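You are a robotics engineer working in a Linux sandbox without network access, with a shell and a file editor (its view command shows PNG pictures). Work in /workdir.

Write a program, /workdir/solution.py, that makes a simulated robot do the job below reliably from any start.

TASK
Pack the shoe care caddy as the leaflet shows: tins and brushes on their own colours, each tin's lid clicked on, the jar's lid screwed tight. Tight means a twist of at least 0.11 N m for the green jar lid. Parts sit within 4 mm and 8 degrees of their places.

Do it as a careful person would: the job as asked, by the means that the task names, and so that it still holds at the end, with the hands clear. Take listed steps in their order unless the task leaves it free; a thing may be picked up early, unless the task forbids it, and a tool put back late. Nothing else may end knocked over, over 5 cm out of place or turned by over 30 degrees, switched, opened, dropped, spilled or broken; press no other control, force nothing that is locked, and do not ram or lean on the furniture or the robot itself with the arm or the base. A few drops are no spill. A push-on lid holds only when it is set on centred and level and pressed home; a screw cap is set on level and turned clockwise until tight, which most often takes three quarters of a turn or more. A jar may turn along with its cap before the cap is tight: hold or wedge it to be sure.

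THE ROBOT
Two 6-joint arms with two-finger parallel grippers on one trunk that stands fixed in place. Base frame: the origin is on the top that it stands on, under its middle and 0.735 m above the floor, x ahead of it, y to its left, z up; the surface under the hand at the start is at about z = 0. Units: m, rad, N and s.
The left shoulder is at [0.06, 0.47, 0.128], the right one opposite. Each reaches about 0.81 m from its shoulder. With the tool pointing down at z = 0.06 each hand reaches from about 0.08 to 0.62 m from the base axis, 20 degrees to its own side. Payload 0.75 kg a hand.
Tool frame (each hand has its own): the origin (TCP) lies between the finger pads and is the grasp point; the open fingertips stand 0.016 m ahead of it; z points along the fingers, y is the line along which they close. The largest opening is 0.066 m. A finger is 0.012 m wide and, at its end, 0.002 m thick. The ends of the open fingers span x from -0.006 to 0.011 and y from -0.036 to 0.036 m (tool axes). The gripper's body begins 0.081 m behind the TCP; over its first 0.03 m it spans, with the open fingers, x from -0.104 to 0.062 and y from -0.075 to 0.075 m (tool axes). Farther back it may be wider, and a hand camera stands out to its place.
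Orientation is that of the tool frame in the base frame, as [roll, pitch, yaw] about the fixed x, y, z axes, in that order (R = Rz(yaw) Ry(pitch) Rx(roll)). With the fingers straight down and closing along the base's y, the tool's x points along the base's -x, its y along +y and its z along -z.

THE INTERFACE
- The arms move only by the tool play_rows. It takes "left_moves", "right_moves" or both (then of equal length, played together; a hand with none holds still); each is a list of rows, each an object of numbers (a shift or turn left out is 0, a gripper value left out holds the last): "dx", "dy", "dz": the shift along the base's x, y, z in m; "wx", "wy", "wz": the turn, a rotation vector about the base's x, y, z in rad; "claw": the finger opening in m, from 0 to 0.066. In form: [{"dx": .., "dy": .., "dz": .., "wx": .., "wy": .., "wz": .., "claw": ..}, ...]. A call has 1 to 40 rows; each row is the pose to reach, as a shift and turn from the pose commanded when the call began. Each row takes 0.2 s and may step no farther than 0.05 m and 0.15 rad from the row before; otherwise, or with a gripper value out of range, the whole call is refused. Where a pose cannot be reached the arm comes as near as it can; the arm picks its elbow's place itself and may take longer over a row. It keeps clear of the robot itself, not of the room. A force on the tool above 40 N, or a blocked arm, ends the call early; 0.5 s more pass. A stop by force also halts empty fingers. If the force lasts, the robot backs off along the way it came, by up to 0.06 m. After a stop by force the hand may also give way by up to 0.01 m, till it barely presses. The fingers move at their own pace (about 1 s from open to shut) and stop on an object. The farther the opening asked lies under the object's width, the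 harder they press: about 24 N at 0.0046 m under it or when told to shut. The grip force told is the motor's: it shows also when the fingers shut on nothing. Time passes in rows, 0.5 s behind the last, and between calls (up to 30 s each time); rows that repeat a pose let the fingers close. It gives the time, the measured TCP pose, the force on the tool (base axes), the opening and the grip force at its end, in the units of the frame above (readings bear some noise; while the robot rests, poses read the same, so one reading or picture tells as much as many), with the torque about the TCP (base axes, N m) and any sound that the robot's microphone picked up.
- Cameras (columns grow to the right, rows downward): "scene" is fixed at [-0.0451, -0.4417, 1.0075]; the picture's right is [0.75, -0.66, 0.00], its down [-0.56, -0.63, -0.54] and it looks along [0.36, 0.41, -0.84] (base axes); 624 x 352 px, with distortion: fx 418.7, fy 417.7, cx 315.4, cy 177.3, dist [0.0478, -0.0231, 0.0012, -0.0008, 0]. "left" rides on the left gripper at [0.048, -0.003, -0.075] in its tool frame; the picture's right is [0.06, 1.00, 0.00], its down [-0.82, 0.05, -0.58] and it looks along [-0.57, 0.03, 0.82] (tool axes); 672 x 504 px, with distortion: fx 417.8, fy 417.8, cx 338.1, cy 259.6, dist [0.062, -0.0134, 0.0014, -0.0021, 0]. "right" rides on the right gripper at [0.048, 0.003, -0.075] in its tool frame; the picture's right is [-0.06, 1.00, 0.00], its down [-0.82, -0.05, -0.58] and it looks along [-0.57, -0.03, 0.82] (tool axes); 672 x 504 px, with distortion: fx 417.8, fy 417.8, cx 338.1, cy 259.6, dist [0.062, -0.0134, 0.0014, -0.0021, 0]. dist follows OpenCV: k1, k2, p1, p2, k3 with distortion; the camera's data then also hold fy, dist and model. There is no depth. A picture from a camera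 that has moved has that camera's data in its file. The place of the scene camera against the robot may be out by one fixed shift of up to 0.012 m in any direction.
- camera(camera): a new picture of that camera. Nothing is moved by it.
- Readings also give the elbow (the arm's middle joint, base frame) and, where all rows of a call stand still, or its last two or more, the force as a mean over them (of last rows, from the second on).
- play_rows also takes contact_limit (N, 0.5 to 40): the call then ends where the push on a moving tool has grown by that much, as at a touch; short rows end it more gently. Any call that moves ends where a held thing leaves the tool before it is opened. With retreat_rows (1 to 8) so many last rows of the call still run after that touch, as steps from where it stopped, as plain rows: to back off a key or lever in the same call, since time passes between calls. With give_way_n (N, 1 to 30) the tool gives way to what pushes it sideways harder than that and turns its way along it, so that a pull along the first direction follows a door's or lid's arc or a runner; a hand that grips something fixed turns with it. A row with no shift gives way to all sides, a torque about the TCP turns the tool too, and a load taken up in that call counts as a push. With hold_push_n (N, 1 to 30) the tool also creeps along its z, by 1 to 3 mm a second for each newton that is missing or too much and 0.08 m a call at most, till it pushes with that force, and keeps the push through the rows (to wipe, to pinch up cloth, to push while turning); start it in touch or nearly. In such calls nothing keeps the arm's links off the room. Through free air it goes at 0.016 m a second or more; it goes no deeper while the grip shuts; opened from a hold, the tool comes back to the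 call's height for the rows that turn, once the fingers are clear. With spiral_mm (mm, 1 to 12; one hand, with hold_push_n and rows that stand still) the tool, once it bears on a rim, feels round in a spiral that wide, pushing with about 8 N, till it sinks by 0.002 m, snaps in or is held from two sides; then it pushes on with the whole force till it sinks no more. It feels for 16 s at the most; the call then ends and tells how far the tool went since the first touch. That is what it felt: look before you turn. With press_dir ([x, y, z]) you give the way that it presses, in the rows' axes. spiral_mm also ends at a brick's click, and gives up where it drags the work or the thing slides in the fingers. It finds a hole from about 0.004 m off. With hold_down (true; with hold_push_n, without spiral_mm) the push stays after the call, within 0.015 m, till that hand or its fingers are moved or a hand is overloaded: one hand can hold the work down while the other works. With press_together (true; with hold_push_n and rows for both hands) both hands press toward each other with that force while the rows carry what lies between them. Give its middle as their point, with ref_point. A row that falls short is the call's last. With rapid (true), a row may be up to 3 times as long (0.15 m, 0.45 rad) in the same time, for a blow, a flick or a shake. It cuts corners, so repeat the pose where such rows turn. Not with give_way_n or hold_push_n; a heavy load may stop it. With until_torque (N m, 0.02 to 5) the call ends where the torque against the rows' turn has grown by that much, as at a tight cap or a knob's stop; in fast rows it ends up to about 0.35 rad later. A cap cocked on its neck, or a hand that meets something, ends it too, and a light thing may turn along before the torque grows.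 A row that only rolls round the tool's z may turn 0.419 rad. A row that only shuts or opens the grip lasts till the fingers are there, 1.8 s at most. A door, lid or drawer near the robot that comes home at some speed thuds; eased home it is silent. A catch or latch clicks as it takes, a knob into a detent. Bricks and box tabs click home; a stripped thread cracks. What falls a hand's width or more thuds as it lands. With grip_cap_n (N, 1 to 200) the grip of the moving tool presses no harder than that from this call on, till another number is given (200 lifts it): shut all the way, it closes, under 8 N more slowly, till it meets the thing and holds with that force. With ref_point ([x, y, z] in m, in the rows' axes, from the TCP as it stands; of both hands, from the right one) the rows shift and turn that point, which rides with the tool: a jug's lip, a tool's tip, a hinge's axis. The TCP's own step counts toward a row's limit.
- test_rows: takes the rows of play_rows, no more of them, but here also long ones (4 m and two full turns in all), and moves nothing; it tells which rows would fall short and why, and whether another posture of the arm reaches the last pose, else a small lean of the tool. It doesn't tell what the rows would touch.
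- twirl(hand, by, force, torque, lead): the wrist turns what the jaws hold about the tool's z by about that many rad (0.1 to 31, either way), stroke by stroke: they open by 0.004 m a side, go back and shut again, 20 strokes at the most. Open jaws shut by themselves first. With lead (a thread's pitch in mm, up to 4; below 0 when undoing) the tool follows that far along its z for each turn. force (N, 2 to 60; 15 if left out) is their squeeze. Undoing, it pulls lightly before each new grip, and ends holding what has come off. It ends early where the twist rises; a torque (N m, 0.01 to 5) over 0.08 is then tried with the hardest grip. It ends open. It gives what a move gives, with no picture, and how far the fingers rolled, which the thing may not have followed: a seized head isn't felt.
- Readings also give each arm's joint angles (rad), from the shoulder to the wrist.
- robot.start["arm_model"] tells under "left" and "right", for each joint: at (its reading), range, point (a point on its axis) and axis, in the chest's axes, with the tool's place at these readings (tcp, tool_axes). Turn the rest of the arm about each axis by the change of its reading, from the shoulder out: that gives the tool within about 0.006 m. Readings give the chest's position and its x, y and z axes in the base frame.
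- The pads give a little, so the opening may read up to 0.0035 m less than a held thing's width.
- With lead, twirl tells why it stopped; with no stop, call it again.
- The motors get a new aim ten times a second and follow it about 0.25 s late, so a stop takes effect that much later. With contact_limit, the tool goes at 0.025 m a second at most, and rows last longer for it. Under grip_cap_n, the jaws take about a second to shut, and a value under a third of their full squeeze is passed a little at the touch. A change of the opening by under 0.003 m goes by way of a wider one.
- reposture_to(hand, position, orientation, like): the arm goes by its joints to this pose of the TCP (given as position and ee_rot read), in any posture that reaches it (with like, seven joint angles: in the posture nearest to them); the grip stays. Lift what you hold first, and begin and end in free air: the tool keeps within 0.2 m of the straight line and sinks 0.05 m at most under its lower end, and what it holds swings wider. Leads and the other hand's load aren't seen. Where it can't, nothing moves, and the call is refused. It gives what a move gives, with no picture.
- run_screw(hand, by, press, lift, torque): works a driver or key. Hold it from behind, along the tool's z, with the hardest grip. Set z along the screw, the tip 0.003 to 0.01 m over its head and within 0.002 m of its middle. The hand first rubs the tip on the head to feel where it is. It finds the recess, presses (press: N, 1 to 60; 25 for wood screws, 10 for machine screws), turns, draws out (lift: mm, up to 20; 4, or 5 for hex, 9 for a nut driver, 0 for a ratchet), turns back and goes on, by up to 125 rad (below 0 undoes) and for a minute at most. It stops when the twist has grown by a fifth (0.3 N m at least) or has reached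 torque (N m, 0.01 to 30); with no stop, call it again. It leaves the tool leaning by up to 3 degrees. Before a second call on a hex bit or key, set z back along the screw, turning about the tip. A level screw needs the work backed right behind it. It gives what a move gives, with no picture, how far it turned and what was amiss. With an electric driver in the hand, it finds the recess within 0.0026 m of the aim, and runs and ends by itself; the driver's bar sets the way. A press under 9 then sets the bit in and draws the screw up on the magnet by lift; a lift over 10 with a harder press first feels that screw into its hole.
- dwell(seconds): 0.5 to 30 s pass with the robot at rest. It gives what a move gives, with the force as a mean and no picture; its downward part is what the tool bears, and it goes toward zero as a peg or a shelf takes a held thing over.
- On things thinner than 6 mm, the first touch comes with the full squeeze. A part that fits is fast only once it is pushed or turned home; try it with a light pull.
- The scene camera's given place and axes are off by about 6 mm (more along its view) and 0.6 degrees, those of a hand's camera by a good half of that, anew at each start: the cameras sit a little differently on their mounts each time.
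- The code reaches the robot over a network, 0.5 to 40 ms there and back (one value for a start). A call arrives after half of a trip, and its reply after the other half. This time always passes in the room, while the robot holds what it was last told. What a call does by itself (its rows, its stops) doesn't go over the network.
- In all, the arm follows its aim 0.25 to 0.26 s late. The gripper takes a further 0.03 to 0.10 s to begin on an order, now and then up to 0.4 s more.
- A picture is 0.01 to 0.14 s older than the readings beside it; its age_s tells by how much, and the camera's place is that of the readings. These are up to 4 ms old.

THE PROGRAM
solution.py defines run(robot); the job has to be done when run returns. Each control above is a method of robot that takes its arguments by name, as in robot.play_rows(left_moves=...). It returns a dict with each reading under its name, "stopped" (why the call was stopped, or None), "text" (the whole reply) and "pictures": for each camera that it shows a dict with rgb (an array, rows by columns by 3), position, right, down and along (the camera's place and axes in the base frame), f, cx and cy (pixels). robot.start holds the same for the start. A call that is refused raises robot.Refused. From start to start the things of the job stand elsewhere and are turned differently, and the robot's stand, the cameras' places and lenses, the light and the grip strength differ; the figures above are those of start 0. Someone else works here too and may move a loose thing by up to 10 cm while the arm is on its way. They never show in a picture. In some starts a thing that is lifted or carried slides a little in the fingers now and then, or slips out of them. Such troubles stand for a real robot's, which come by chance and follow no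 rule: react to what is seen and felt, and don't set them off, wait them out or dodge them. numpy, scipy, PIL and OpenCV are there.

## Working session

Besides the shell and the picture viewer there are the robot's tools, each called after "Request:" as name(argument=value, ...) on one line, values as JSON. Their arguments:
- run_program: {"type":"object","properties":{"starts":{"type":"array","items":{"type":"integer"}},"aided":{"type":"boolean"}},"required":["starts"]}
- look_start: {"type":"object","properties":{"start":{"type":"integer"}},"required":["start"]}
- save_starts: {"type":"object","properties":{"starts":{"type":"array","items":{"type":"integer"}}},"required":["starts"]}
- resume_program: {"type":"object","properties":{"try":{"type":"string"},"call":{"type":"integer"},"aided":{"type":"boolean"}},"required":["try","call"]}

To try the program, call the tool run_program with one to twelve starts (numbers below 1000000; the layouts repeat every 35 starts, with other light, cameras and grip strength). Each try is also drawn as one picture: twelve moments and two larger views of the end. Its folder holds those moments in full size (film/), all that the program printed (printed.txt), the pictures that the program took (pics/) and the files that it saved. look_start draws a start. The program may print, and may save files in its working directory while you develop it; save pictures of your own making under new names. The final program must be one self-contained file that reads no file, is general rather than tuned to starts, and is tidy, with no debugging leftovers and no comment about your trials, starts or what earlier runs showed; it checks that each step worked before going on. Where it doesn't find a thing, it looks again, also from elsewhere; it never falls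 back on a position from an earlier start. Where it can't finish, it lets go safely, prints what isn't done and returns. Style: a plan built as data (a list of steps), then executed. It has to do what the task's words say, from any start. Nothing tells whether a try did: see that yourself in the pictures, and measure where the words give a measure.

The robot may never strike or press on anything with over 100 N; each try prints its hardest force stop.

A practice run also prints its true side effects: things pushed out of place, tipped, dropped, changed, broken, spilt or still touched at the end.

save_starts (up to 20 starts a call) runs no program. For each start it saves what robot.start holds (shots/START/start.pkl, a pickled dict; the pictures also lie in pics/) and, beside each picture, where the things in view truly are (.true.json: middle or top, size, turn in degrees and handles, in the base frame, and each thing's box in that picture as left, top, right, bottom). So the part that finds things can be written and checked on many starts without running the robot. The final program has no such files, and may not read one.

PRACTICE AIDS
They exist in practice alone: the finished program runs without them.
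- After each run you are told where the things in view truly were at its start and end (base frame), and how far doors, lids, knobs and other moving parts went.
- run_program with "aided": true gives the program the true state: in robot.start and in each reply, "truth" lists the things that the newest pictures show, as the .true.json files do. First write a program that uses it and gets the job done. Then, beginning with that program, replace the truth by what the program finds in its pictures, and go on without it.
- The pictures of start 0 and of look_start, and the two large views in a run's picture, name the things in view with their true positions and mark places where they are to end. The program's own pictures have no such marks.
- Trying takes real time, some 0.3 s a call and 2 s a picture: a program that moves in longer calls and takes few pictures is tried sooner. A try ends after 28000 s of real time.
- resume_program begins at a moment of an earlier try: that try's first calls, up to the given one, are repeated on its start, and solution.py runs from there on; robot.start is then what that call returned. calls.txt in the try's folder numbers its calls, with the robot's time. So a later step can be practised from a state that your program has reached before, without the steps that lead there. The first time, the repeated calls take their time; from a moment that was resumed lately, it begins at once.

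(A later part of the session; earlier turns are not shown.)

```bash
cd /workdir && cat src/c00_paints.py src/c0_shapes.py src/c1_room.py
```

```text
# ---------------------------------------------------------------- paints

GLINT = (205, 200, 190)

# Colour, scatter of its brightness, depth of its shadows, gloss and scatter of its hue.
PAINTS = {
    'any': ((185, 172, 148), 0.15, 0.45, 0.02, 0.08),
    'table': ((216, 203, 173), 0.08, 0.1, 0.008, 0.015),
    'mat': ((138, 149, 148), 0.06, 0.1, 0.001, 0.015),
    'wood': ((163, 112, 71), 0.08, 0.14, 0.003, 0.015),
    'hole': ((58, 35, 16), 0.27, 0.13, 0.001, 0.02),
    'red': ((162, 62, 50), 0.1, 0.15, 0.012, 0.035),
    'blue': ((65, 88, 125), 0.1, 0.17, 0.02, 0.025),
    'yellow': ((212, 165, 52), 0.1, 0.12, 0.015, 0.03),
    'black': ((82, 77, 67), 0.3, 0.1, 0.01, 0.015),
    'cream': ((206, 189, 151), 0.06, 0.08, 0.008, 0.015),
    'red wax': ((112, 66, 53), 0.08, 0.04, 0.006, 0.02),
    'blue wax': ((75, 72, 75), 0.08, 0.04, 0.006, 0.02),
    'yellow wax': ((187, 125, 62), 0.08, 0.04, 0.008, 0.02),
    'white': ((221, 210, 184), 0.1, 0.25, 0.008, 0.02),
    'green': ((72, 102, 70), 0.1, 0.12, 0.005, 0.035),
    'label': ((70, 88, 64), 0.22, 0.08, 0.05, 0.02),
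    'teal': ((48, 108, 97), 0.3, 0.06, 0.004, 0.025),
    'purple': ((92, 60, 104), 0.3, 0.14, 0.012, 0.035),
    'grey': ((208, 194, 164), 0.1, 0.35, 0.005, 0.018),
    'beech': ((195, 149, 91), 0.08, 0.14, 0.004, 0.027),
    'bristle': ((88, 76, 62), 0.15, 0.1, 0.008, 0.015),
    'orange': ((188, 100, 50), 0.09, 0.08, 0.015, 0.035),
    'soot': ((28, 26, 21), 0.35, 0.15, 0.001, 0.02),
    'tan': ((100, 86, 58), 0.4, 0.15, 0.004, 0.025),
}
# ---------------------------------------------------------------- shapes

def slab(z, length, width, corner=0.0, x=0.0, y=0.0):
    """Corners of a level rectangle, rounded by corner. All sizes of shapes are given in mm."""
    steps = int(min(10, np.ceil(2.5 * np.sqrt(corner))))
    angles = (np.arange(4)[:, None] + np.linspace(0, 1, steps + 1)) * np.pi / 2
    hubs = np.array([[1, 1], [-1, 1], [-1, -1], [1, -1]]) * (np.array([length, width]) / 2 - corner)
    rim = (hubs[:, None] + corner * np.stack([np.cos(angles), np.sin(angles)], -1)).reshape(-1, 2)
    return np.c_[rim + [x, y], np.full(len(rim), z)]


def disc(z, diameter, x=0.0, y=0.0):
    return slab(z, diameter, diameter, diameter / 2, x, y)


class Part:
    """A convex body of one paint. A mark is paint only: it neither hides nor blocks."""

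    def __init__(self, paint, *corners, mark=False):
        self.paint, self.mark = list(PAINTS).index(paint), mark
        self.hull = ConvexHull(np.unique(np.vstack(corners).round(4), axis=0) * MM)
        self.corners = self.hull.points[self.hull.vertices]
        self.planes = np.unique(self.hull.equations.round(6), axis=0)

    def height(self, points):
        """How far points lie outside."""
        return (points @ self.planes[:, :3].T + self.planes[:, 3]).max(-1)

    def hides(self, points, eye, margin):
        near = points @ self.planes[:, :3].T + self.planes[:, 3] - margin
        far = self.planes[:, :3] @ eye + self.planes[:, 3] - margin
        cross = near / np.where(np.abs(near - far) < 1e-12, 1e-12, near - far)
        enter, leave = np.where(near > 0, cross, 0).max(1), np.where(far > 0, cross, 1).min(1)
        return (enter < leave) & ~((near > 0) & (far > 0)).any(1)

    def edges(self, spacing):
        """Rows of: a point on an edge, its direction, the normals of the two faces, its length."""
        rows, hull = [], self.hull
        for face, (ends, others) in enumerate(zip(hull.simplices, hull.neighbors)):
            for skip, other in enumerate(others):
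                normals = hull.equations[[face, other], :3]
                if other > face and normals[0] @ normals[1] < 0.9999:
                    start, end = hull.points[np.delete(ends, skip)]
                    count = int(size(end - start) / spacing) + 1
                    rest = np.r_[unit(end - start), normals.ravel(), size(end - start) / count]
                    rows += [np.r_[start + (end - start) * (i + 0.5) / count, rest] for i in range(count)]
        return np.array(rows)

    def skin(self, spacing):
        """Points spread evenly over the faces, and their normals."""
        corners = self.hull.points[self.hull.simplices]
        areas = np.cumsum(size(np.cross(corners[:, 1] - corners[:, 0], corners[:, 2] - corners[:, 0]))) / 2
        order = np.arange(int(areas[-1] / spacing ** 2) + 1) + 0.5
        faces = np.searchsorted(areas, order / len(order) * areas[-1])
        out, across = np.sqrt(order * 0.7549 % 1), order * 0.5698 % 1
        shares = np.stack([1 - out, out * across, out * (1 - across)], 1)
        return np.einsum('nk,nkd->nd', shares, corners[faces]), self.hull.equations[faces, :3]


def mark(paint, outline, inward=-Z):
    """A patch of paint with this outline, on a face that has the body on its inward side."""
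    return Part(paint, outline - 0.05 * inward, outline + 0.5 * inward, mark=True)


class Shape:
    """A union of parts, with the edges and the skin by which pictures are matched."""

    def __init__(self, *parts, spacing=3 * MM):
        self.parts, self.spacing = parts, spacing
        self.solids = [part for part in parts if not part.mark]
        self.corners = np.vstack([part.corners for part in self.solids])
        self.low, self.high = self.corners.min(0), self.corners.max(0)
        self.middle, self.reach = (self.low + self.high) / 2, size(self.high - self.low) / 2
        edges, skin = [], []
        for part in parts:
            rows, (points, normals) = part.edges(spacing), part.skin(1.5 * spacing)
            edges.append(rows[self.height(rows[:, :3]) > -0.1 * MM])
            bare = np.min([other.height(points + 0.02 * MM * normals) for other in parts], 0) > 0
            skin.append(np.c_[points, normals, np.full(len(points), part.paint)][bare])
        self.edges, skin = np.vstack(edges), np.vstack(skin)
        self.skin, self.normals, self.paints = skin[:, :3], skin[:, 3:6], skin[:, 6].astype(int)

    def height(self, points):
        return np.min([part.height(points) for part in self.solids], 0)

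    def hides(self, points, eye, margin=-0.15 * MM):
        """Which points this shape hides from the eye; all are given in its own frame."""
        rays, hidden = unit(points - eye), np.zeros(len(points), bool)
        close = size(np.cross(rays, self.middle - eye)) < self.reach + margin
        for part in self.solids if close.any() else ():
            hidden[close] |= part.hides(points[close], eye, margin)
        return hidden

    def outline(self, eye):
        """The contours and creases that the eye sees, as rows of Part.edges."""
        rows = self.edges
        first, second = (((eye - rows[:, :3]) * rows[:, i:i + 3]).sum(1) > 0 for i in (6, 9))
        sharp = (rows[:, 6:9] * rows[:, 9:12]).sum(1) < 0.5
        rows = rows[(first != second) | (first & sharp)]
        return rows[~self.hides(rows[:, :3], eye)]
# ---------------------------------------------------------------- keeping clear

def finger_section(back):
    """Corners of a finger's cross-section, so many mm back from its tip; y counts from the jaw's face."""
    return np.array([[x, y, 16.7 - back] for x in (-2.3 - 0.35 * back, 7.9 + 0.2 * back)
                     for y in (0.5 + 0.1 * back, 2.2 + 0.45 * back)])


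def finger_balls(back):
    low, high = finger_section(back)[[0, 3]]
    radius = 0.57 * (high - low)[1]
    return [[x, (low + high)[1] / 2, low[2], radius] for x in np.linspace(low[0] + radius / 2, high[0] - radius / 2, 3)]


FINGER = [np.vstack([finger_section(0), finger_section(52)]) * MM,
          np.vstack([finger_section(50)] + [slab(z, 56, 25, x=1.5, y=17.5) for z in (-46, -56)]) * MM]
FINGER_BALLS = np.vstack([finger_balls(back) for back in (0.5, 4, 8, 13, 20, 29, 40, 52)]
                         + [[[-13, 19, -50, 16], [16, 19, -50, 16], [-6, 19, -68, 16], [8, 19, -68, 16]]]) * MM
PALM_BALLS = np.array([[x, y, -90, 23] for x in (-12, 10) for y in range(-63, 64, 21)]
                      + [[48, 0, -85, 23], [-13, 0, -115, 38], [-62, 0, -124, 28], [-92, 0, -114, 36],
                         [0, 0, -155, 40], [0, 0, -200, 44]]) * MM
ARM_RADII = np.r_[[0.056] * 4, [0.045] * 5]
ROOMY = 0.03


def hand_balls(opening):
    finger = FINGER_BALLS + [0, opening / 2, 0, 0]
    return np.vstack([finger, finger * [1, -1, 1, 1], PALM_BALLS])


def body_balls(arm, q, hand):
    """Centres (pose, ball, xyz) and radii of the balls that wrap an arm and the given ones at its tool."""
    q = np.atleast_2d(q) + arm.model.offsets
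    tool, elbow, wrist = chain(q)
    corner = about(Z, q[:, 0]) @ about(Y, q[:, 1]) @ Z * UPPER_ARM[2]
    links = [0.6 * corner, 0.8 * corner, corner, elbow] + list(np.linspace(elbow, wrist, 7)[1:-1])
    centres = np.concatenate([carry(tool, hand[:, :3]), np.stack(links, 1)], 1) + arm.model.base
    return centres.astype(np.float32), np.r_[hand[:, 3], ARM_RADII].astype(np.float32)


def gaps_to(bodies, centres, radii):
    """For each pose and each body (a shape and its pose): the room left to the balls, up to ROOMY."""
    gaps = np.full((len(centres), len(bodies)), ROOMY)
    low, high = (np.moveaxis(centres + side * (radii[:, None] + ROOMY), -1, 0).copy() for side in (-1, 1))
    least, most = low.min((1, 2)), high.max((1, 2))
    for index, (shape, frame) in enumerate(bodies):
        back = inverse(frame)
        for part in shape.solids:
            corners = carry(frame, part.corners)
            start, end = corners.min(0), corners.max(0)
            if (start > most).any() or (end < least).any():
                continue
            near = low[2] < end[2]
            for axis in (0, 1):
                near &= (low[axis] < end[axis]) & (high[axis] > start[axis])
            poses, which = np.nonzero(near)
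            np.minimum.at(gaps[:, index], poses, part.height(carry(back, centres[poses, which])) - radii[which])
    return gaps


def gap_between(centres, radii, other_centres, other_radii):
    """For each pose: the room left to one set of balls that stands still."""
    gaps = np.full(len(centres), ROOMY)
    middle = other_centres.mean(0)
    reach = (size(other_centres - middle) + other_radii).max() + ROOMY
    poses, which = np.nonzero(size(centres - middle) - radii < reach)
    if len(poses):
        apart = (cdist(centres[poses, which], other_centres) - other_radii).min(1) - radii[which]
        np.minimum.at(gaps, poses, apart)
    return gaps


def strain(arm, q):
    """How ill a posture suits fine work: near a joint's end, a straight elbow or a straight wrist; inf if barred."""
    room = np.minimum(q - arm.limits[:, 0], arm.limits[:, 1] - q).min(-1)
    true = q + arm.model.offsets
    margins = np.stack([room - 0.03, true[..., 2] - 0.4, true[..., 4] - 0.2], -1)
    cost = (np.maximum(1 - margins / [0.15, 0.45, 0.5], 0) ** 2).sum(-1) + 0.25 * true[..., 3] ** 2
    return np.where((margins > 0).all(-1), cost, np.inf)


def stride(first, second):
    """Roughly how far the hand or any corner of it travels between two postures."""
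    return size((second - first) * [0.5, 0.5, 0.4, 0.22, 0.22, 0.12])


def through(stops, step):
    """Joint angles along straight runs between stops, without the first."""
    return np.vstack([np.linspace(start, end, int(stride(start, end) / step) + 2)[1:]
                      for start, end in zip(stops, stops[1:])])
```

```bash
cd /workdir && cat src/d_models.py
```

```text
# ---------------------------------------------------------------- what stands on the table

MAT_TOP, DECK_TOP, RACK_TOP = 8 * MM, 31 * MM, 54 * MM

MAT = Part('mat', slab(0, 319.3, 879.3, x=9), slab(8, 319.3, 879.3, x=9))
CADDY = Shape(
    MAT, Part('wood', slab(5, 194, 320), slab(31, 194, 320)),
    Part('wood', slab(25, 44, 320, x=75), slab(54, 44, 320, x=75)),
    mark('red', disc(31, 51.5, -59, 115)), mark('blue', disc(31, 51.5, -59, 40)),
    mark('yellow', disc(31, 51.5, -59, -35)), mark('wood', slab(31, 45.6, 45.6, 0, -59, -115)),
    mark('black', slab(31, 36.2, 114.4, 0, 11, 78)), mark('cream', slab(31, 36.2, 114.4, 0, 11, -78)),
    mark('hole', disc(54, 27.4, 75, -126)), mark('hole', slab(54, 21.4, 41.4, 0, 75, -60)),
    mark('hole', slab(54, 7.4, 24.8, 0, 75, 8)), mark('hole', disc(54, 14.2, 75, 70)),
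    mark('hole', disc(54, 14.2, 75, 128)), spacing=7 * MM)

TABLE = Shape(Part('table', slab(-30, 802, 1205, x=-9, y=2.5), slab(0, 802, 1205, x=-9, y=2.5)), spacing=0.1)
WALLS = Shape(Part('table', slab(0, 1200, 200, y=705), slab(900, 1200, 200, y=705)),
              Part('table', slab(0, 200, 1600, x=492), slab(900, 200, 1600, x=492)), spacing=0.2)
LEAFLET = Shape(Part('any', slab(0, 194, 422, x=284), slab(266, 8, 422, x=284)), spacing=0.05)
FOG = Shape(Part('any', slab(-200, 700, 1200, x=40), slab(0, 700, 1200, x=40)), spacing=0.2)
POLE = Shape(Part('any', disc(0, 84), disc(650, 84), disc(650, 84, x=-200)), spacing=0.1)
PEDESTAL = Shape(Part('any', *(slab(z, *sides) for z in (0, 25) for sides in ((204, 90), (90, 204)))),
                 Part('any', disc(0, 150), disc(100, 150)), spacing=0.1)


# ---------------------------------------------------------------- the loose things

PAD = np.array([3.0, 0.0, 10.0]) * MM
LENS = np.array([48.0, 0.0, -75.0]) * MM
ROUND = 24
UPRIGHT, OVERTURNED, ON_SIDE = np.eye(3), about(X, np.pi), about(X, np.pi / 2)
ON_EDGE = about(Y, np.pi / 2)


def foot_in_view(shape, tool):
    """The share of a held thing's lowest edge that the hand camera sees."""
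    foot = shape.edges[shape.edges[:, 2] < 1.6 * MM, :3]
    rays = carry(inverse(tool), foot) - LENS
    shown = np.abs(np.arctan2(-rays[:, 0], rays[:, 2]) - 34 * DEG) < 27 * DEG
    return (shown & ~shape.hides(foot, carry(tool, LENS[None])[0])).mean()


class Kind:
    """A sort of thing: its shape, how many turns about its z leave it the same, how it can lie and be held.

    A pinch is a height on its axis, the axis along which the fingers close, the width there (mm) and a cost.
    """

    def __init__(self, shape, turns, rests, pinches, pad=PAD):
        self.shape, self.turns, self.rests = shape, turns, np.array(rests)
        self.twins = pose(axes=about(Z, np.arange(turns) * 2 * np.pi / turns))
        self.lows = (self.rests[:, None] @ axes_of(self.twins))[:, :, 2].reshape(-1, 3)
        grips = []
        for height, closing, width, cost in pinches:
            for side in (closing, -closing)[:1 + turns % 2]:
                for pitch in np.arange(-90, 91, 15) * DEG:
                    axes = about(side, pitch) @ np.stack([np.cross(side, -Z), side, -Z], 1)
                    tool = pose(height * MM * Z - axes @ pad, axes)
                    hand = hand_balls(width * MM + 2 * MM)
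                    if (shape.height(carry(tool, hand[:, :3])) - hand[:, 3]).min() > -0.6 * MM:
                        grips.append((tool, width * MM, cost + (foot_in_view(shape, tool) < 0.1) * (height / 50) ** 2))
        self.grips, self.widths, self.costs = map(np.array, zip(*grips))


def tin(colour):
    shape = Shape(Part(colour, disc(0, 50), disc(22, 50)), mark(colour + ' wax', disc(22, 46.5)))
    return Kind(shape, ROUND, [UPRIGHT, OVERTURNED, ON_SIDE], [(18.5, Y, 50, 0)])


def tin_lid(colour):
    shape = Shape(Part(colour, disc(0, 53.6), disc(9, 53.6), disc(10, 52)),
                  mark(colour, disc(10, 46.5)), mark(colour, disc(10, 43.5)))
    return Kind(shape, ROUND, [UPRIGHT], [(8.7, Y, 53.6, 0)])


def brush(back, bristles):
    levels = [(18, 2.5), (19, 0.8), (21.5, 0), (30.5, 0), (33, 0.8), (34, 3.5)]
    shape = Shape(Part(back, *(slab(z, 120 - 2 * inset, 40 - 2 * inset, 4.5 - inset) for z, inset in levels)),
                  Part(bristles, slab(0, 111, 34), slab(19, 111, 34)), spacing=4 * MM)
    return Kind(shape, 2, [UPRIGHT, OVERTURNED, ON_SIDE], [(27, Y, 40, 0)])


def trough(z, half, inset=0.0):
    """A cross-section of the shoe horn, whose edges curl toward its y."""
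    x = np.linspace(-half, half, 7)
    return np.c_[x, 0.0181 * x ** 2 + 1.55 * (z / 120) ** 2 - 2.8 + inset, np.full(7, z)]


LABEL = np.array([[22, y, z] for y in (-16.8, 16.8) for z in (8.5, 29)])
JAR = Kind(Shape(Part('white', slab(0, 44, 44, 4), slab(35, 44, 44, 4), slab(37, 40, 40, 2)),
                 Part('white', disc(30, 36), disc(49, 36)),
                 *(mark('label', LABEL @ about(Z, k * np.pi / 2).T, about(Z, k * np.pi / 2) @ -X) for k in range(4))),
           4, [UPRIGHT, OVERTURNED, ON_SIDE], [(26, Y, 44, 0)])
JAR_LID = Kind(Shape(Part('green', disc(0, 41), disc(14, 41))), ROUND, [UPRIGHT], [(10, Y, 41, 0)], PAD * Z)
STICK = Kind(Shape(Part('teal', disc(0, 26), disc(51, 26)), Part('white', disc(51, 26), disc(76, 26), disc(78, 22.8))),
             ROUND, [UPRIGHT, ON_SIDE], [(58, Y, 26, 0)])
ERASER = Kind(Shape(Part('grey', *(slab(z, 40 - 2 * inset, 20 - 2 * inset, 2 - inset)
                                   for z, inset in ((0, 1.4), (0.6, 0.4), (2, 0), (56, 0), (57.4, 0.4), (58, 1.4)))),
                    Part('purple', slab(16, 40.4, 20.4, 1.5), slab(52, 40.4, 20.4, 1.5))),
              2, [UPRIGHT, ON_SIDE, ON_EDGE], [(46, Y, 20, 0), (46, X, 40, 0.1)])
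DAUBER = Kind(Shape(Part('beech', disc(0, 12), disc(0.6, 13), disc(71, 13)),
                    Part('beech', disc(70.2, 12.7), disc(78, 23), disc(85, 23)),
                    Part('bristle', disc(85, 20.2), disc(102.2, 26), disc(104, 8))),
              ROUND, [UPRIGHT, about(X, 86.4 * DEG)], [(52, Y, 13, 0), (97, Y, 25, 0.1)])
HORN = Kind(Shape(Part('orange', trough(0, 10.7), trough(54.7, 12.2)),
                  Part('orange', trough(46.7, 11.8, 0.15), *(trough(z, half) for z, half in
                       ((72.5, 16.6), (88.9, 19.4), (107.4, 18.1), (116.9, 13.1), (120, 5.4))))),
            1, [UPRIGHT, about(X, 89 * DEG), about(X, -92 * DEG)], [(100, Y, 7, 0), (70, Y, 6, 0.1), (92, X, 39, 0.3)])
BLOCK = Kind(Shape(Part('beech', slab(0, 45, 165), slab(30, 45, 165)), mark('hole', disc(30, 14.3, y=55)),
                   mark('hole', disc(30, 14.3)), mark('hole', slab(30, 7.4, 24.8, y=-55)), spacing=5 * MM),
             1, [UPRIGHT], [(25, X, 45, 0)])


class Thing:
    """A loose thing: where it is, if known, and where it belongs: in a pocket with this rim, or on another thing."""

    def __init__(self, name, kind, place=(0, 0, 0), rim=0, turn=0, lean=0, under=None):
        self.name, self.kind, self.shape, self.lean, self.under = name, kind, kind.shape, lean * DEG, under
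        self.place, self.depth = pose(np.array(place) * MM, about(Z, turn * DEG)), (rim - place[2]) * MM
        self.frame, self.last_seen, self.packed = None, None, False

    @property
    def home(self):
        if self.under is None or not self.under.packed:
            return self.place
        return shifted(self.place, (at(self.under.frame) - at(self.place)) * [1, 1, 0])

    @property
    def entry(self):
        """The pose in which it is let go: at home, or leaning away from the rack to leave the hand room."""
        return nudge(self.home, [0, 0, self.shape.high[1] * np.sin(self.lean), 0, -self.lean, 0])

    def lose(self):
        self.frame, self.last_seen, self.packed = None, at(self.frame), False


def parts_list():
    jar = Thing('jar', JAR, (-59, -115, 22), 31)
    things = [Thing('block', BLOCK),
              Thing('first dauber', DAUBER, (75, 128, 22), 54), Thing('second dauber', DAUBER, (75, 70, 22), 54),
              Thing('horn', HORN, (75, 8, 22), 54, 90), Thing('eraser', ERASER, (75, -60, 22), 54, 90),
              Thing('stick', STICK, (75, -126, 22), 54),
              Thing('black brush', brush('black', 'soot'), (11, 78, 22), 31, 90, 8),
              Thing('beige brush', brush('beech', 'tan'), (11, -78, 22), 31, 90, 3),
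              jar, Thing('jar lid', JAR_LID, (-59, -115, 62), 71, under=jar)]
    for colour, y in (('red', 115), ('blue', 40), ('yellow', -35)):
        things.append(Thing(colour + ' tin', tin(colour), (-59, y, 22), 31))
        things.append(Thing(colour + ' lid', tin_lid(colour), (-59, y, 37), 44, under=things[-1]))
    return things
```

```bash
cd /workdir && cat src/e_vision.py src/f_find.py
```

```text
# ---------------------------------------------------------------- pictures

def spread(shift, turn):
    """Covariance of a pose that is in doubt by these amounts."""
    return np.diag(np.r_[np.broadcast_to(shift, 3), np.broadcast_to(turn, 3)] ** 2.0)


def picture_pose(picture):
    axes = np.array([picture['right'], picture['down'], picture['along']]).T
    return pose(picture['position'], spin(unspin(axes)))


class View:
    """A picture without lens distortion, the pose of its camera and the pixels that the hand leaves free."""

    def __init__(self, picture, eye):
        self.focus = np.array([picture['f'], picture.get('fy', picture['f'])])
        self.centre = np.array([picture['cx'], picture['cy']])
        self.size = np.array(picture['rgb'].shape[1::-1])
        lens = np.vstack([np.c_[np.diag(self.focus), self.centre], Z])
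        maps = cv2.initUndistortRectifyMap(lens, np.array(picture.get('dist', [0] * 5), float), None, lens,
                                           tuple(self.size), cv2.CV_32FC1)
        self.rgb = cv2.remap(picture['rgb'], *maps, cv2.INTER_CUBIC, borderMode=cv2.BORDER_REPLICATE)
        self.free = np.all([(part > 3) & (part < end - 4) for part, end in zip(maps, self.size)], 0)
        self.eye = eye

    def silhouette(self, points):
        return cv2.convexHull(np.rint(np.clip(self.project(points)[0], -9000, 9000)).astype(np.int32))

    def block(self, bodies):
        """Takes convex bodies, given by their corners, out of the free pixels."""
        mask = np.zeros(self.free.shape, np.uint8)
        for corners in bodies:
            cv2.fillConvexPoly(mask, self.silhouette(corners), 1)
        self.free &= cv2.dilate(mask, np.ones((15, 15), np.uint8)) == 0

    def first_gain(self):
        """The factors that make the lighter pixels look like the table."""
        pixels = self.rgb[self.free][::7].astype(float)
        low, high = np.percentile(pixels.sum(1), [82, 95])
        return 0.96 * np.array(PAINTS['table'][0]) / np.median(pixels[(pixels.sum(1) >= low) & (pixels.sum(1) <= high)], 0)

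    def read_colours(self, gain):
        """Sorts the pixels, four at a time, by colour; until told better, bare table is expected everywhere."""
        self.colours = cv2.resize(self.rgb, None, fx=0.5, fy=0.5, interpolation=cv2.INTER_AREA)
        self.cells, self.usable = colour_cells(self.colours * np.float32(gain)), self.free[::2, ::2]
        self.ground = LOG_GROUNDS[0][self.cells]
        self.depth = np.full(self.cells.shape, np.inf, np.float32)

    def layer(self, shape, frame):
        """The paint and the depth that a shape would show in each colour cell."""
        paints, depths = np.zeros(self.cells.shape, int), np.full(self.cells.shape, np.inf, np.float32)
        for part in shape.parts:
            pixels, depth = self.project(carry(frame, part.corners))
            low, high = (pixels.min(0), pixels.max(0) + 2) if depth.min() > 5 * MM else (0 * self.size, self.size)
            (left, top), (right, bottom) = (np.clip([low, high], 0, self.size) / 2).astype(int)
            if depth.max() < 0.02 or left == right or top == bottom:
                continue
            box, normals = np.s_[top:bottom, left:right], part.planes[:, :3] @ axes_of(frame).T
            heights = part.planes[:, 3] + normals @ (at(self.eye) - at(frame))
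            rays = self.rays(2 * np.mgrid[left:right, top:bottom].T + 0.5).reshape(-1, 3)
            rates = np.float32(normals / -heights[:, None]) @ np.float32(rays.T)
            enter, leave = rates[heights > 0].min(0, initial=1e3), rates[heights < 0].max(0, initial=1e-3)
            hits = np.where(enter > leave, 1 / np.maximum(enter, 1e-3), np.inf).reshape(bottom - top, -1)
            paints[box][hits < depths[box]] = part.paint
            depths[box] = np.minimum(depths[box], hits)
        return paints, depths

    def expect(self, shape, frame):
        """Enters a shape into what the picture is expected to show."""
        paints, depths = self.layer(shape, frame)
        front = depths < self.depth
        self.depth[front], self.ground[front] = depths[front], LOG_GROUNDS[paints[front], self.cells[front]]
        return paints, front

    def project(self, points):
        local = (points - at(self.eye)) @ axes_of(self.eye)
        return local[..., :2] / np.maximum(local[..., 2:], 5 * MM) * self.focus + self.centre, local[..., 2]

    def rays(self, pixels):
        flat = (pixels - self.centre) / self.focus
        return np.concatenate([flat, np.ones_like(flat[..., :1])], -1) @ axes_of(self.eye).T

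    def shows(self, points):
        pixels, depth = self.project(points)
        cells = np.clip(np.rint(pixels), 0, self.size - 1).astype(int)
        inside = ((pixels > 3) & (pixels < self.size - 4)).all(-1) & (depth > 0.02)
        return inside & self.free[cells[..., 1], cells[..., 0]]

    def contour(self, shape, frame, others=()):
        """Visible edge points of a shape: places, pixels, normals in the picture, pixel lengths."""
        rows = shape.outline(carry(inverse(frame), at(self.eye)[None])[0])
        points = carry(frame, rows[:, :3])
        keep = self.shows(points)
        for other, place in others:
            back = inverse(place)
            keep[keep] = ~other.hides(carry(back, points[keep]), carry(back, at(self.eye)[None])[0], 0.3 * MM)
        points, rows = points[keep], rows[keep]
        pixels = self.project(points)[0]
        step = self.project(points + rows[:, 3:6] @ axes_of(frame).T * 1e-4)[0] - pixels
        return points, pixels, unit(step[:, ::-1] * [1, -1]), size(step) * rows[:, 12] / 1e-4

    def nearest_edges(self, pixels, normals, reach):
        """How far along its normal each pixel finds an edge; nan where there is none."""
        steps = np.arange(-reach - 1.5, reach + 1.6, 0.5)
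        spots = (pixels[:, None] + normals[:, None] * steps[:, None]).astype(np.float32)
        profile = sum(cv2.remap(self.rgb, spots + side * np.float32(normals[:, None, ::-1] * [1, -1]), None,
                                cv2.INTER_LINEAR).astype(np.float32) for side in (-1, 0, 1)) / 3
        profile = cv2.GaussianBlur(profile, (7, 1), 1.2)
        slope, steps = size(profile[:, 4:] - profile[:, :-4]) / 2, steps[3:-3]
        before, here, after = slope[:, :-2], slope[:, 1:-1], slope[:, 2:]
        peaks = (here > before) & (here >= after) & (here > 3)
        merit = peaks * np.minimum(here, 14) * np.exp(-1.6 * (steps / reach) ** 2)
        pick = np.arange(len(pixels)), merit.argmax(1)
        fine = 0.25 * (before - after)[pick] / np.minimum((before - 2 * here + after)[pick], -1e-6)
        return np.where(merit[pick] > 0, steps[pick[1]] + fine, np.nan)

    def slopes(self, points, normals, pivot):
        """How many pixels edge points move along their normals under a twist about the pivot."""
        local = (points - at(self.eye)) @ axes_of(self.eye)
        flat = normals * self.focus / local[:, 2:]
        push = np.c_[flat, -(flat * local[:, :2]).sum(1) / local[:, 2]] @ axes_of(self.eye).T
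        return np.c_[push, np.cross(points - pivot, push)]


def turned(frame, twist, pivot):
    return shifted(pose(axes=spin(twist[..., 3:])) @ shifted(frame, -pivot), pivot + twist[..., :3])


def fit_edges(views, shape, frame, doubt, others=(), pivot=None, reaches=(5, 3, 2, 2)):
    """Moves a shape until its edges lie on those of the pictures, as far as doubt allows.

    Returns the pose, what the pictures alone know of it (an information matrix) and the share of edges found.
    """
    pivot = carry(frame, shape.middle[None])[0] if pivot is None else pivot
    prior, total, known, share = np.linalg.inv(doubt), np.zeros(6), np.zeros((6, 6)), 0.0
    for reach in reaches:
        rows = []
        for view in views:
            points, pixels, normals, lengths = view.contour(shape, turned(frame, total, pivot), others)
            if len(points) > 7:
                rows.append(np.c_[view.nearest_edges(pixels, normals, reach), lengths,
                                  view.slopes(points, normals, pivot + total[:3])])
        if not rows:
            break
        rows, step = np.vstack(rows), np.zeros(6)
        found, gaps, lengths, slopes = np.isfinite(rows[:, 0]), np.nan_to_num(rows[:, 0]), rows[:, 1], rows[:, 2:]
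        for scale in reach * np.array([0.6, 0.3, 0.2]):
            weights = found * np.minimum(lengths / 8, 1) / (scale ** 2 + (gaps - slopes @ step) ** 2)
            known = slopes.T @ (slopes * weights[:, None]) / 3
            step = np.linalg.solve(known + prior, slopes.T @ (weights * gaps) / 3 - prior @ total)
        total = total + step
        share = lengths @ (found & (np.abs(gaps - slopes @ step) < 1)) / lengths.sum()
    return turned(frame, total, pivot), known, share


# ---------------------------------------------------------------- colours

CELLS = (14, 32, 32)


def colour_cells(rgb):
    """Index of each colour in a table over lightness and two hues."""
    logs = np.log(np.minimum(rgb, 260) + np.float32(12))
    hues = np.arcsinh((logs[..., ::2] - logs[..., 1:2]) / 0.15) * 5.5 + 16
    light = np.clip((logs.mean(-1) - 2.9) * 5, 0, 13).astype(np.int32)
    hues = np.clip(hues, 0, 31).astype(np.int32)
    return (light * 32 + hues[..., 0]) * 32 + hues[..., 1]


def colour_chances(cells):
    counts = np.bincount(cells.ravel(), minlength=np.prod(CELLS)).reshape(CELLS)
    return gaussian_filter(counts / cells.size, 0.6, mode='nearest').ravel().astype(np.float32)


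def paint_chances(colour, light, shade, gloss, tint, count=40000):
    """How a paint may look, in light and shadow and with white glints on it."""
    dice = np.random.default_rng(0)
    dim = dice.normal(0, light, (count, 1)) - shade * dice.exponential(1, (count, 1)) ** 1.5
    lit = (colour * np.exp(dim + dice.normal(0, tint, (count, 3)))) ** 2.2
    glint = gloss * dice.exponential(1, (count, 1)) ** 3 * np.array(GLINT) ** 2.2
    return colour_chances(colour_cells(np.abs((lit + glint) ** (1 / 2.2) + dice.normal(0, 1.5, (count, 3)))))


CHANCES = np.array([paint_chances(*paint) for paint in PAINTS.values()])
LOG_CHANCES = np.log(CHANCES + 0.03 * CHANCES[0] + 1e-5)
TELLING = np.array([0.2 if name in ('white', 'grey') else 1.0 for name in PAINTS])
LOG_GROUNDS = np.log(CHANCES + 0.05 * CHANCES[0] + 0.3 * CHANCES[3:].mean(0) + 1e-5)
LOG_GROUNDS[0] = LOG_GROUNDS[[list(PAINTS).index(name) for name in ('any', 'table', 'white', 'black', 'soot')]].max(0)


def colour_match(view, shape, frames, count=160):
    """For each pose: by how much the cells it covers favour the shape over what else is expected, and their number."""
    pick = slice(0, None, len(shape.skin) // count + 1)
    local = (inverse(view.eye) @ frames).astype(np.float32)
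    x, y, z = np.tensordot(local[:, :3], np.float32(np.c_[shape.skin[pick], np.ones(len(shape.skin))[pick]].T), 1) \
        .swapaxes(0, 1)
    depth = np.maximum(z, 0.01)
    facing = at(inverse(local)) @ shape.normals[pick].T - (shape.skin * shape.normals)[pick].sum(1)
    column, row = ((side / depth * np.float32(view.focus[i] / 2) + np.float32(view.centre[i] / 2 + 0.25))
                   .clip(0, view.size[i] // 2 - 1).astype(np.int32) for i, side in enumerate((x, y)))
    index = row * view.cells.shape[1] + column
    odds = np.clip(LOG_CHANCES[shape.paints[pick], view.cells.take(index)] - view.ground.take(index), -2, 3)
    shown = view.usable.take(index) & (depth < view.depth.take(index) + 6 * MM) & (facing > 0)
    areas = shown * facing / depth ** 3 * (TELLING[shape.paints[pick]] * pick.step
                                           * (0.75 * shape.spacing * view.focus[0]) ** 2)
    return np.array([(odds * areas).sum(1), areas.sum(1)])


def colour_odds(view, shape, frame):
    """Like colour_match for one pose, but exact."""
    paints, depths = view.layer(shape, frame)
    front = (depths < view.depth) & view.usable
    odds, weights = LOG_CHANCES[paints[front], view.cells[front]] - view.ground[front], TELLING[paints[front]]
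    return np.array([np.clip(odds, -2, 3) @ weights, weights.sum()])


def climb(merit, frame, doubt, pivot, rounds=8, count=300):
    """The pose of most merit within the doubt: draws poses, and narrows down on the best ones."""
    dice, mean, cloud = np.random.default_rng(0), np.zeros(6), doubt
    prior, best = np.linalg.inv(doubt), (-np.inf, frame)
    for _ in range(rounds):
        twists = np.vstack([mean, mean + dice.normal(size=(count, 6)) @ np.linalg.cholesky(cloud).T])
        frames = turned(frame, twists, pivot)
        merits = np.where(((twists @ prior) * twists).sum(1) < 30, merit(frames), -np.inf)
        order = np.argsort(-merits)[:count // 10]
        best = max(best, (merits[order[0]], frames[order[0]]), key=lambda entry: entry[0])
        steps = twists[order] - mean
        mean, cloud = mean + steps.mean(0), 0.8 * steps.T @ steps / len(steps) + 0.15 * cloud
    return best
# ---------------------------------------------------------------- finding things

LEVEL = spread([3 * MM, 3 * MM, 0.2 * MM], [0.003, 0.003, 0.1])


def floor_at(points):
    """Height of the table, the mat or the caddy under points."""
    floor = np.zeros(points.shape[:-1])
    for part in CADDY.solids:
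        low, high = part.corners.min(0), part.corners.max(0)
        floor = np.maximum(floor, high[2] * ((points > low) & (points < high))[..., :2].all(-1))
    return floor


def guesses(views, kind, count=2500):
    """Poses in which a thing would rest on the floor and put one of its paints on a pixel that asks for it."""
    dice, shape = np.random.default_rng(len(views)), kind.shape
    paints = np.unique(shape.paints)
    wants = np.array([[(cv2.blur(np.clip(LOG_CHANCES[paint, view.cells] - view.ground, -3, 3), (3, 3)) - 1).clip(0)
                       * view.usable * (view.depth < 0.6) for paint in paints] for view in views])
    if not wants.any():
        return np.zeros((0, 4, 4))
    sums = np.cumsum(wants / (wants.sum((0, 2, 3), keepdims=True) + 100), dtype=float)
    seen, paint, row, column = np.unravel_index(np.searchsorted(sums, dice.random(count) * sums[-1]), wants.shape)
    axes = about(Z, dice.random(count) * 2 * np.pi) @ dice.choice(kind.rests, count)
    spots, rays = np.zeros((2, count, 3))
    for index, one in enumerate(paints):
        spots[paint == index] = dice.choice(shape.skin[shape.paints == one], (paint == index).sum())
    for index, view in enumerate(views):
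        rays[seen == index] = view.rays(2.0 * np.c_[column, row][seen == index])
    spots, eyes = np.einsum('nij,nj->ni', axes, spots), np.array([at(view.eye) for view in views])[seen]
    heights, floor = spots[:, 2] - (axes[:, 2] @ shape.corners.T).min(1), MAT_TOP
    for _ in range(2):
        places = eyes + rays * ((floor + heights - eyes[:, 2]) / np.minimum(rays[:, 2], -0.05))[:, None] - spots
        floor = floor_at(places + axes @ shape.middle)
    return pose(places, axes)[(np.abs(places[:, :2]) < [0.39, 0.6]).all(1)]


def facing(views, shape, frame, most=6):
    """The views that show a thing best."""
    points = carry(frame, shape.skin[::len(shape.skin) // 20])
    worth = np.array([view.shows(points).mean() / size(at(view.eye) - at(frame)) for view in views])
    return [views[index] for index in np.argsort(-worth)[:most] if worth[index] > 0.5]


def laid_flat(kind, frame):
    """The nearest pose in which a thing rests level on the floor, and which of its rests that is."""
    ups = kind.lows @ axes_of(frame).T
    nearest = ups[:, 2].argmax()
    up = ups[nearest]
    if kind.turns == ROUND:
        rests = kind.rests[:, 2, 2]
        level = rests[np.abs(rests - frame[2, 2]).argmin()]
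        up = unit(Z - frame[2, 2] * frame[:3, 2]) * np.sqrt(1 - level ** 2) + level * frame[:3, 2]
    middle = carry(frame, kind.shape.middle[None])[0]
    flat = turned(frame, np.r_[0, 0, 0, np.cross(up, Z)], middle)
    return shifted(flat, (floor_at(middle) - carry(flat, kind.shape.corners)[:, 2].min()) * Z)


def tipped(shape, frame):
    """The pose that a thing takes when it tips off an edge under it; None if it would stay level."""
    tilts = np.multiply.outer(np.arange(0, 26) * DEG, [X, Y, -X, -Y]).reshape(-1, 3)
    frames = turned(frame, np.c_[0 * tilts, tilts], carry(frame, shape.middle[None])[0])
    points = carry(frames, shape.edges[:, :3])
    rises = (floor_at(points) - points[..., 2]).max(1)
    best = (rises - 3 * MM * size(tilts)).argmin()
    return shifted(frames[best], rises[best] * Z) if size(tilts[best]) > 2.5 * DEG else None


class Sighting:
    """A pose fitted to the edges in pictures, and how well edges and colours bear it out."""

    def __init__(self, views, shape, frame, doubt, others, reaches=(7, 5, 3, 2, 2), pivot=None):
        self.views = views
        self.frame, self.known, self.share = fit_edges(views, shape, frame, doubt, others, pivot, reaches)
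        odds, self.cells = sum(colour_odds(view, shape, self.frame) for view in views)
        self.odds = odds / (self.cells + 30)
        self.merit = self.share + 0.2 * min(self.odds, 5 * self.share)


def sight(views, kind, frame, others, spot=0.01, turn=0.4):
    """Fits a thing by its colours and then by its edges: level, tipped off an edge or, failing that, anyhow."""
    def fitted(frame, shift, tilt, turn):
        frame = climb(lambda frames: sum(colour_match(view, shape, frames, 150)[0] for view in views),
                      frame, spread(shift, [tilt, tilt, turn]), carry(frame, shape.middle[None])[0], 7, 120)[1]
        return Sighting(views, shape, frame, spread(np.minimum(shift, 3 * MM), [tilt, tilt, 0.1]), others)

    shape = kind.shape
    tries = [fitted(frame, [spot, spot, 1e-4], 1e-3, turn)]
    frame = tipped(shape, tries[0].frame)
    if frame is not None:
        tries.append(fitted(frame, [3 * MM, 3 * MM, MM], 0.03, 0.1))
    best = max(tries, key=lambda sighting: sighting.merit)
    if best.share < 0.75:
        tries.append(fitted(best.frame, [4 * MM] * 3, 0.12, 0.15))
        tries[-1].merit -= 0.1
        tries.append(Sighting(views, shape, laid_flat(kind, tries[-1].frame), LEVEL, others))
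    return max(tries, key=lambda sighting: sighting.merit)


def sightings(views, kind, others, count):
    """The likeliest few places and ways for a thing to lie."""
    def rate(frames):
        odds, cells = sum(colour_match(view, shape, frames, 60) for view in views)
        return odds / (cells + 5e4 * shape.reach ** 2)

    def apart(frames, frame):
        ends = np.outer([0, shape.high[2]], Z)
        return size(carry(frames, ends) - carry(frame, ends)).max(-1) > 0.02

    shape, dice, seeds = kind.shape, np.random.default_rng(1), []
    if not views:
        return []
    frames = guesses(views, kind)
    for other, place in others:
        frames = frames[other.height(carry(inverse(place) @ frames, shape.middle[None])[:, 0]) > 0]
    merits = rate(frames) if len(frames) else np.zeros(1)
    while len(seeds) < 5 * count and merits.max() != 0 and np.isfinite(merits).any():
        seeds.append(frames[merits.argmax()])
        merits[~apart(frames, seeds[-1])] = -np.inf
    if not seeds:
        return []
    seeds = np.array(seeds)
    for reach in (1, 0.6, 0.3):
        twists = dice.normal(size=(len(seeds), 40, 6)) * [0.008, 0.008, 0, 0, 0, 0.4] * reach
        twists[:, 0] = 0
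        frames = turned(seeds[:, None], twists, carry(seeds, shape.middle[None]))
        merits = rate(frames.reshape(-1, 4, 4)).reshape(len(seeds), -1)
        seeds, merits = frames[np.arange(len(seeds)), merits.argmax(1)], merits.max(1)
    found = []
    while len(found) < count and merits.max() > 0.1:
        frame = seeds[merits.argmax()]
        merits[~apart(seeds, frame)] = 0
        best = facing(views, shape, frame)
        if best:
            found.append(sight(best, kind, frame, others, 0.005, 0.2))
            found[-1].merit -= 0.1 * (frame[2, 2] < 0.9)
    return found


def matched_gain(views):
    """The factors that bring one camera's colours of table, mat and caddy to those of their paints."""
    samples = {'table': [], 'mat': [], 'wood': []}
    for view in views:
        view.depth[:] = np.inf
        shown = np.zeros(view.cells.shape, int)
        for shape in (TABLE, LEAFLET, CADDY):
            paints, front = view.expect(shape, np.eye(4))
            shown[front] = paints[front]
        for name, colours in samples.items():
            colours.append(view.colours[(shown == list(PAINTS).index(name)) & view.usable & (view.depth < 0.55)][::7])
    return np.exp(np.mean([np.log(0.935 * np.array(PAINTS[name][0]) / np.median(np.vstack(colours), 0))
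                           for name, colours in samples.items()], 0))
```

```bash
cd /workdir && cat src/g_cell.py
```

```text
# ---------------------------------------------------------------- the work cell

# Sights for the right hand, mirrored for the left: x and y of the aim (mm), distance (m), heading and tilt (degrees).
SURVEY = [(0, 0, 0.38, 20, 30), (0, 0, 0.33, 90, 30), (0, -80, 0.3, -20, 25), (0, -50, 0.3, 50, 50),
          (-120, -100, 0.3, 130, 25), (0, -200, 0.36, -70, 25), (130, -50, 0.3, 60, 25), (-110, -400, 0.37, 0, 10),
          (170, -400, 0.36, 0, 25), (-90, -420, 0.36, -115, 30), (-200, -120, 0.34, 40, 5), (120, -370, 0.33, -60, 20)]
SWEEP = [(x, y, 0.28, heading, 20) for x, heading in ((-280, 120), (-120, -90), (60, -40), (240, 0))
         for y in (-70, -260, -450) if x < 200 or y < -100]


class Cell:
    """The two arms, what is known of the room around them, and moving and looking in it."""

    def __init__(self, robot):
        self.robot = robot
        self.arms = [Arm(robot, side) for side in ('left', 'right')]
        self.things, self.views = parts_list(), []

    def other(self, arm):
        return self.arms[arm is self.arms[0]]

    def furniture(self):
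        feet = [arm.model.base * [1, 1, 0] for arm in self.arms]
        return [(shape, np.eye(4)) for shape in (TABLE, WALLS, LEAFLET, CADDY)] \
            + [(POLE, pose(np.mean(feet, 0) - 0.06 * X))] + [(PEDESTAL, pose(foot)) for foot in feet]

    def standing(self, without=None):
        return [(thing.shape, thing.frame) for thing in self.things if thing.frame is not None and thing is not without]

    def screens(self, without=None):
        """What may hide a thing."""
        return [(LEAFLET, np.eye(4)), (CADDY, pose(-0.5 * MM * Z))] + self.standing(without)

    def missing(self):
        return [thing for thing in self.things if thing.frame is None and all(arm.held is not thing for arm in self.arms)]

    def fog(self):
        """The layer in which a loose thing may stand where it is not known to."""
        held = [arm.held for arm in self.arms]
        tops = [thing.shape.high[2] for thing in self.things[1:] if not thing.packed and thing not in held]
        return FOG, pose((max(tops, default=0) + MAT_TOP) * Z)

    # ------------------------------------------------------------ moving

    def gaps(self, arm, q, hand, without=None, extra=(), parked=False):
        """Room left at each posture: to each body and, last, to the other arm."""
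        centres, radii = body_balls(arm, q, hand)
        other = self.other(arm)
        other_centres, other_radii = body_balls(other, other.rest if parked else other.q, hand_balls(WIDE))
        return np.c_[gaps_to(self.furniture() + self.standing(without) + list(extra), centres, radii),
                     gap_between(centres, radii, other_centres[0], other_radii)]

    def route(self, arm, goal, hand):
        """A clear way by the joints to a posture: up, across above the fog, and down; None if there is none."""
        start = arm.q
        needed = np.minimum(self.gaps(arm, [start, goal], hand) - 2 * MM, 0.02)

        def clear(path):
            past = np.minimum(stride(path[:, None], np.array([start, goal])), 0.1)
            least = (needed + 0.15 * np.maximum(past - 0.02, 0)[..., None]).min(1)
            return (self.gaps(arm, path, hand) >= np.minimum(least, 0.018)).all()

        def ways_out(q):
            tool = arm.tool(q)
            ways = [[q], [q, q - [0, 0.2, 0, 0, 0, 0]], [q, q - [0, 0.3, 0.25, 0, 0, 0]]]
            ways += [[q, *arm.line(tool, shifted(tool, rise * Z), 0.05)] for rise in (0.03, 0.06, 0.1, 0.15)]
            ways += [way + [end] for way in ways[::2] for end in (np.r_[q[0], arm.rest[1:]], arm.rest)]
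            return [way for way in ways if np.isfinite(strain(arm, np.array(way[1:]).reshape(-1, 6))).all()
                    and clear(through([q] + way, 0.01))]

        ups, downs = ways_out(start), ways_out(goal)
        pairs = sorted(((up, down[::-1]) for up in ups for down in downs),
                       key=lambda pair: stride(np.vstack(pair)[1:], np.vstack(pair)[:-1]).sum())
        for up, down in pairs:
            across = through([up[-1], down[0]], 0.012)
            if (len(across) < 4 or gaps_to([self.fog()], *body_balls(arm, across, hand)).min() > 0.01) and clear(across):
                return through(up + down, 0.03)
        return None

    def hand(self, arm, opening=None):
        """Balls round the gripper and what it holds."""
        hand, thing = hand_balls(arm.opening if opening is None else opening), arm.held
        if thing is None:
            return hand
        points = carry(arm.grip, thing.shape.edges[::len(thing.shape.edges) // 80 + 1, :3])
        return np.vstack([hand, np.c_[points, np.full(len(points), MM)]])

    def travel(self, arm, goal, claw=None):
        path = self.route(arm, goal, self.hand(arm, max(claw or 0, arm.opening))) if np.isfinite(goal).all() else None
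        if path is None:
            raise Trouble('no clear way')
        arm.drift = np.eye(4)
        stopped = arm.follow(path, claw=claw)
        if stopped:
            raise Trouble(stopped)

    def glide(self, arm, tool, step=6 * MM, **options):
        """Moves the tool along a straight line."""
        path = arm.line(arm.tool(), tool, step)
        stopped = arm.follow(path, **options) if np.isfinite(path).all() else 'out of reach'
        if stopped:
            raise Trouble(stopped)

    def park(self, arm):
        if stride(arm.q, arm.rest) > 0.03:
            self.travel(arm, arm.rest)

    # ------------------------------------------------------------ looking

    def vantage(self, arm, target, distance, heading, tilt):
        """A free posture from which the hand camera sees the target about as wished; None if there is none."""
        grid = np.mgrid[-9:9, -2:3, -1:3].reshape(3, -1).T
        headings, tilts = (heading + 20 * grid[:, 0]) * DEG, (tilt + 10 * grid[:, 1]) * DEG
        ray = axes_of(arm.model.mount) @ unit([0, -0.12, 1])
        axes = tool_axes(headings, tilts - np.arctan2(-ray[0], ray[2]))
        offsets = at(arm.model.mount) + np.outer(distance + 0.04 * grid[:, 2], ray)
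        q = arm.solve(pose(target - np.einsum('nij,nj->ni', axes, offsets), axes))
        cost = strain(arm, q) + grid ** 2 @ [0.25, 0.3, 0.3]
        order = np.argsort(cost)[:max(np.isfinite(cost).sum(), 1)]
        extra = [self.fog()] if self.missing() else []
        free = order[self.gaps(arm, np.nan_to_num(q[order]), hand_balls(WIDE), extra=extra).min(1) > 0.02]
        return q[free[0]] if len(free) and np.isfinite(cost[free[0]]) else None

    def snap(self, arm):
        """Takes a picture, and learns from the caddy in it where the camera is."""
        picture = self.robot.camera(camera=arm.side)['pictures'][arm.side]
        expected, doubt = arm.model.expect(arm.q)
        view = View(picture, expected)
        tool = expected @ inverse(arm.model.mount)
        view.block([carry(tool, (corners + Y * arm.opening / 2) * [1, side, 1]) for corners in FINGER for side in (1, -1)])
        if arm.gain is None:
            arm.gain = view.first_gain()
        view.read_colours(arm.gain)
        slopes = view.slopes(np.tile(view.rays(view.centre) * 0.3 + at(expected), (2, 1)), np.eye(2), at(expected))
        blur = np.sqrt(np.trace(slopes @ doubt @ slopes.T))
        others = self.standing() + ([(arm.held.shape, tool @ arm.grip)] if arm.held else [])
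        for attempt in range(4 if blur > 4 else 1):
            frame = np.eye(4)
            if blur > 4:
                frame = climb(lambda frames: colour_match(view, CADDY, frames, 1500)[0], frame, doubt * (1 + attempt),
                              at(expected), 12, 200)[1]
            frame, known, share = fit_edges([view], CADDY, frame, 2 * doubt, others, at(expected),
                                            (12, 8, 8, 5, 3, 2, 2)[2 * (blur < 2):])
            if share > 0.75:
                view.eye = inverse(frame) @ expected
                arm.model.learn(arm.q, view.eye, known)
                break
        view.arm, view.share = arm, share
        arm.drift = view.eye @ inverse(arm.model.expect(arm.q)[0])
        return view

    def look(self, arm, without=None):
        """A view with all known things but one entered; those that have plainly left their place are given up."""
        view = self.snap(arm)
        for body in self.furniture():
            view.expect(*body)
        known = [thing for thing in self.things if thing.frame is not None and thing is not without]
        for thing in sorted(known, key=lambda thing: size(at(thing.frame) - at(view.eye))):
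            odds, cells = colour_odds(view, thing.shape, thing.frame)
            if not (thing.packed or arm.held or without) and cells > 1.5e5 * thing.shape.reach ** 2 and odds < -0.8 * cells:
                thing.lose()
            else:
                view.expect(thing.shape, thing.frame)
        return view

    def inspect(self, sights):
        """Views from these sights (arm, target, distance, heading, tilt), as far as they can be had."""
        views = []
        for arm, *sight in sights:
            self.park(self.other(arm))
            q = self.vantage(arm, *sight)
            if q is not None and self.route(arm, q, hand_balls(WIDE)) is not None:
                self.travel(arm, q, WIDE)
                views.append(self.look(arm))
        return views

    def tour(self, sights):
        return self.inspect([(arm, np.array([x, y * side, 30]) * MM, distance, heading * side, tilt)
                             for arm, side in zip(self.arms, (-1, 1)) for x, y, distance, heading, tilt in sights])

    def around(self, place, distance, turns):
        """Views of a place from several sides, by the nearer arm."""
        arm = min(self.arms, key=lambda arm: size(place - arm.model.base))
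        heading = np.arctan2(*(place - arm.model.base)[1::-1]) / DEG
        return self.inspect([(arm, place, distance, heading + turn, 25) for turn in turns])

    def survey(self):
        """Gets to know both arms and their cameras' colours, and takes first views of the whole table."""
        views = self.tour(SURVEY)
        for arm in self.arms:
            own = [view for view in views if view.arm is arm]
            if len(arm.model.sights) < 4:
                raise Trouble('the caddy is not in sight')
            arm.gain = matched_gain(own)
            for view in own:
                view.read_colours(arm.gain)
                for body in self.furniture():
                    view.expect(*body)
        return views

    def recognise(self, views, least, count):
        """Enters the missing things that the views bear out; returns the best doubtful sighting of each kind."""
        found = [(sighting, kind) for kind in dict.fromkeys(thing.kind for thing in self.missing())
                 for sighting in sightings(views, kind, self.screens(), count)]
        doubtful = {}
        for sighting, kind in sorted(found, key=lambda entry: -entry[0].merit):
            thing = next((thing for thing in self.missing() if thing.kind is kind), None)
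            odds = sum(colour_odds(view, kind.shape, sighting.frame)[0] for view in sighting.views)
            if thing is None or odds < 0.6 * sighting.odds * sighting.cells:
                continue
            if sighting.merit < least:
                doubtful.setdefault(kind, sighting)
                continue
            thing.frame = sighting.frame
            for view in views:
                view.expect(thing.shape, thing.frame)
        return [sighting for kind, sighting in doubtful.items() if any(thing.kind is kind for thing in self.missing())]

    def locate(self, views=()):
        """Looks for whatever is missing: where it last was, then all over the table, closer at each hint."""
        views = list(views)
        hints = [thing.last_seen for thing in self.missing() if thing.last_seen is not None]
        tours = [lambda: [view for hint in hints for view in self.around(hint * [1, 1, 0], 0.32, (-50, 50))],
                 lambda: self.tour(SWEEP), lambda: self.tour(SURVEY)]
        for tour in tours:
            if not self.missing():
                return
            views += tour()
            self.recognise(views, 1.05, 3)
            for sighting in self.recognise(views, 0.9, 4):
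                if sighting.merit > 0.4:
                    views += self.around(at(sighting.frame), 0.24, (-60, 40))
            self.recognise(views, 0.75, 6)
```

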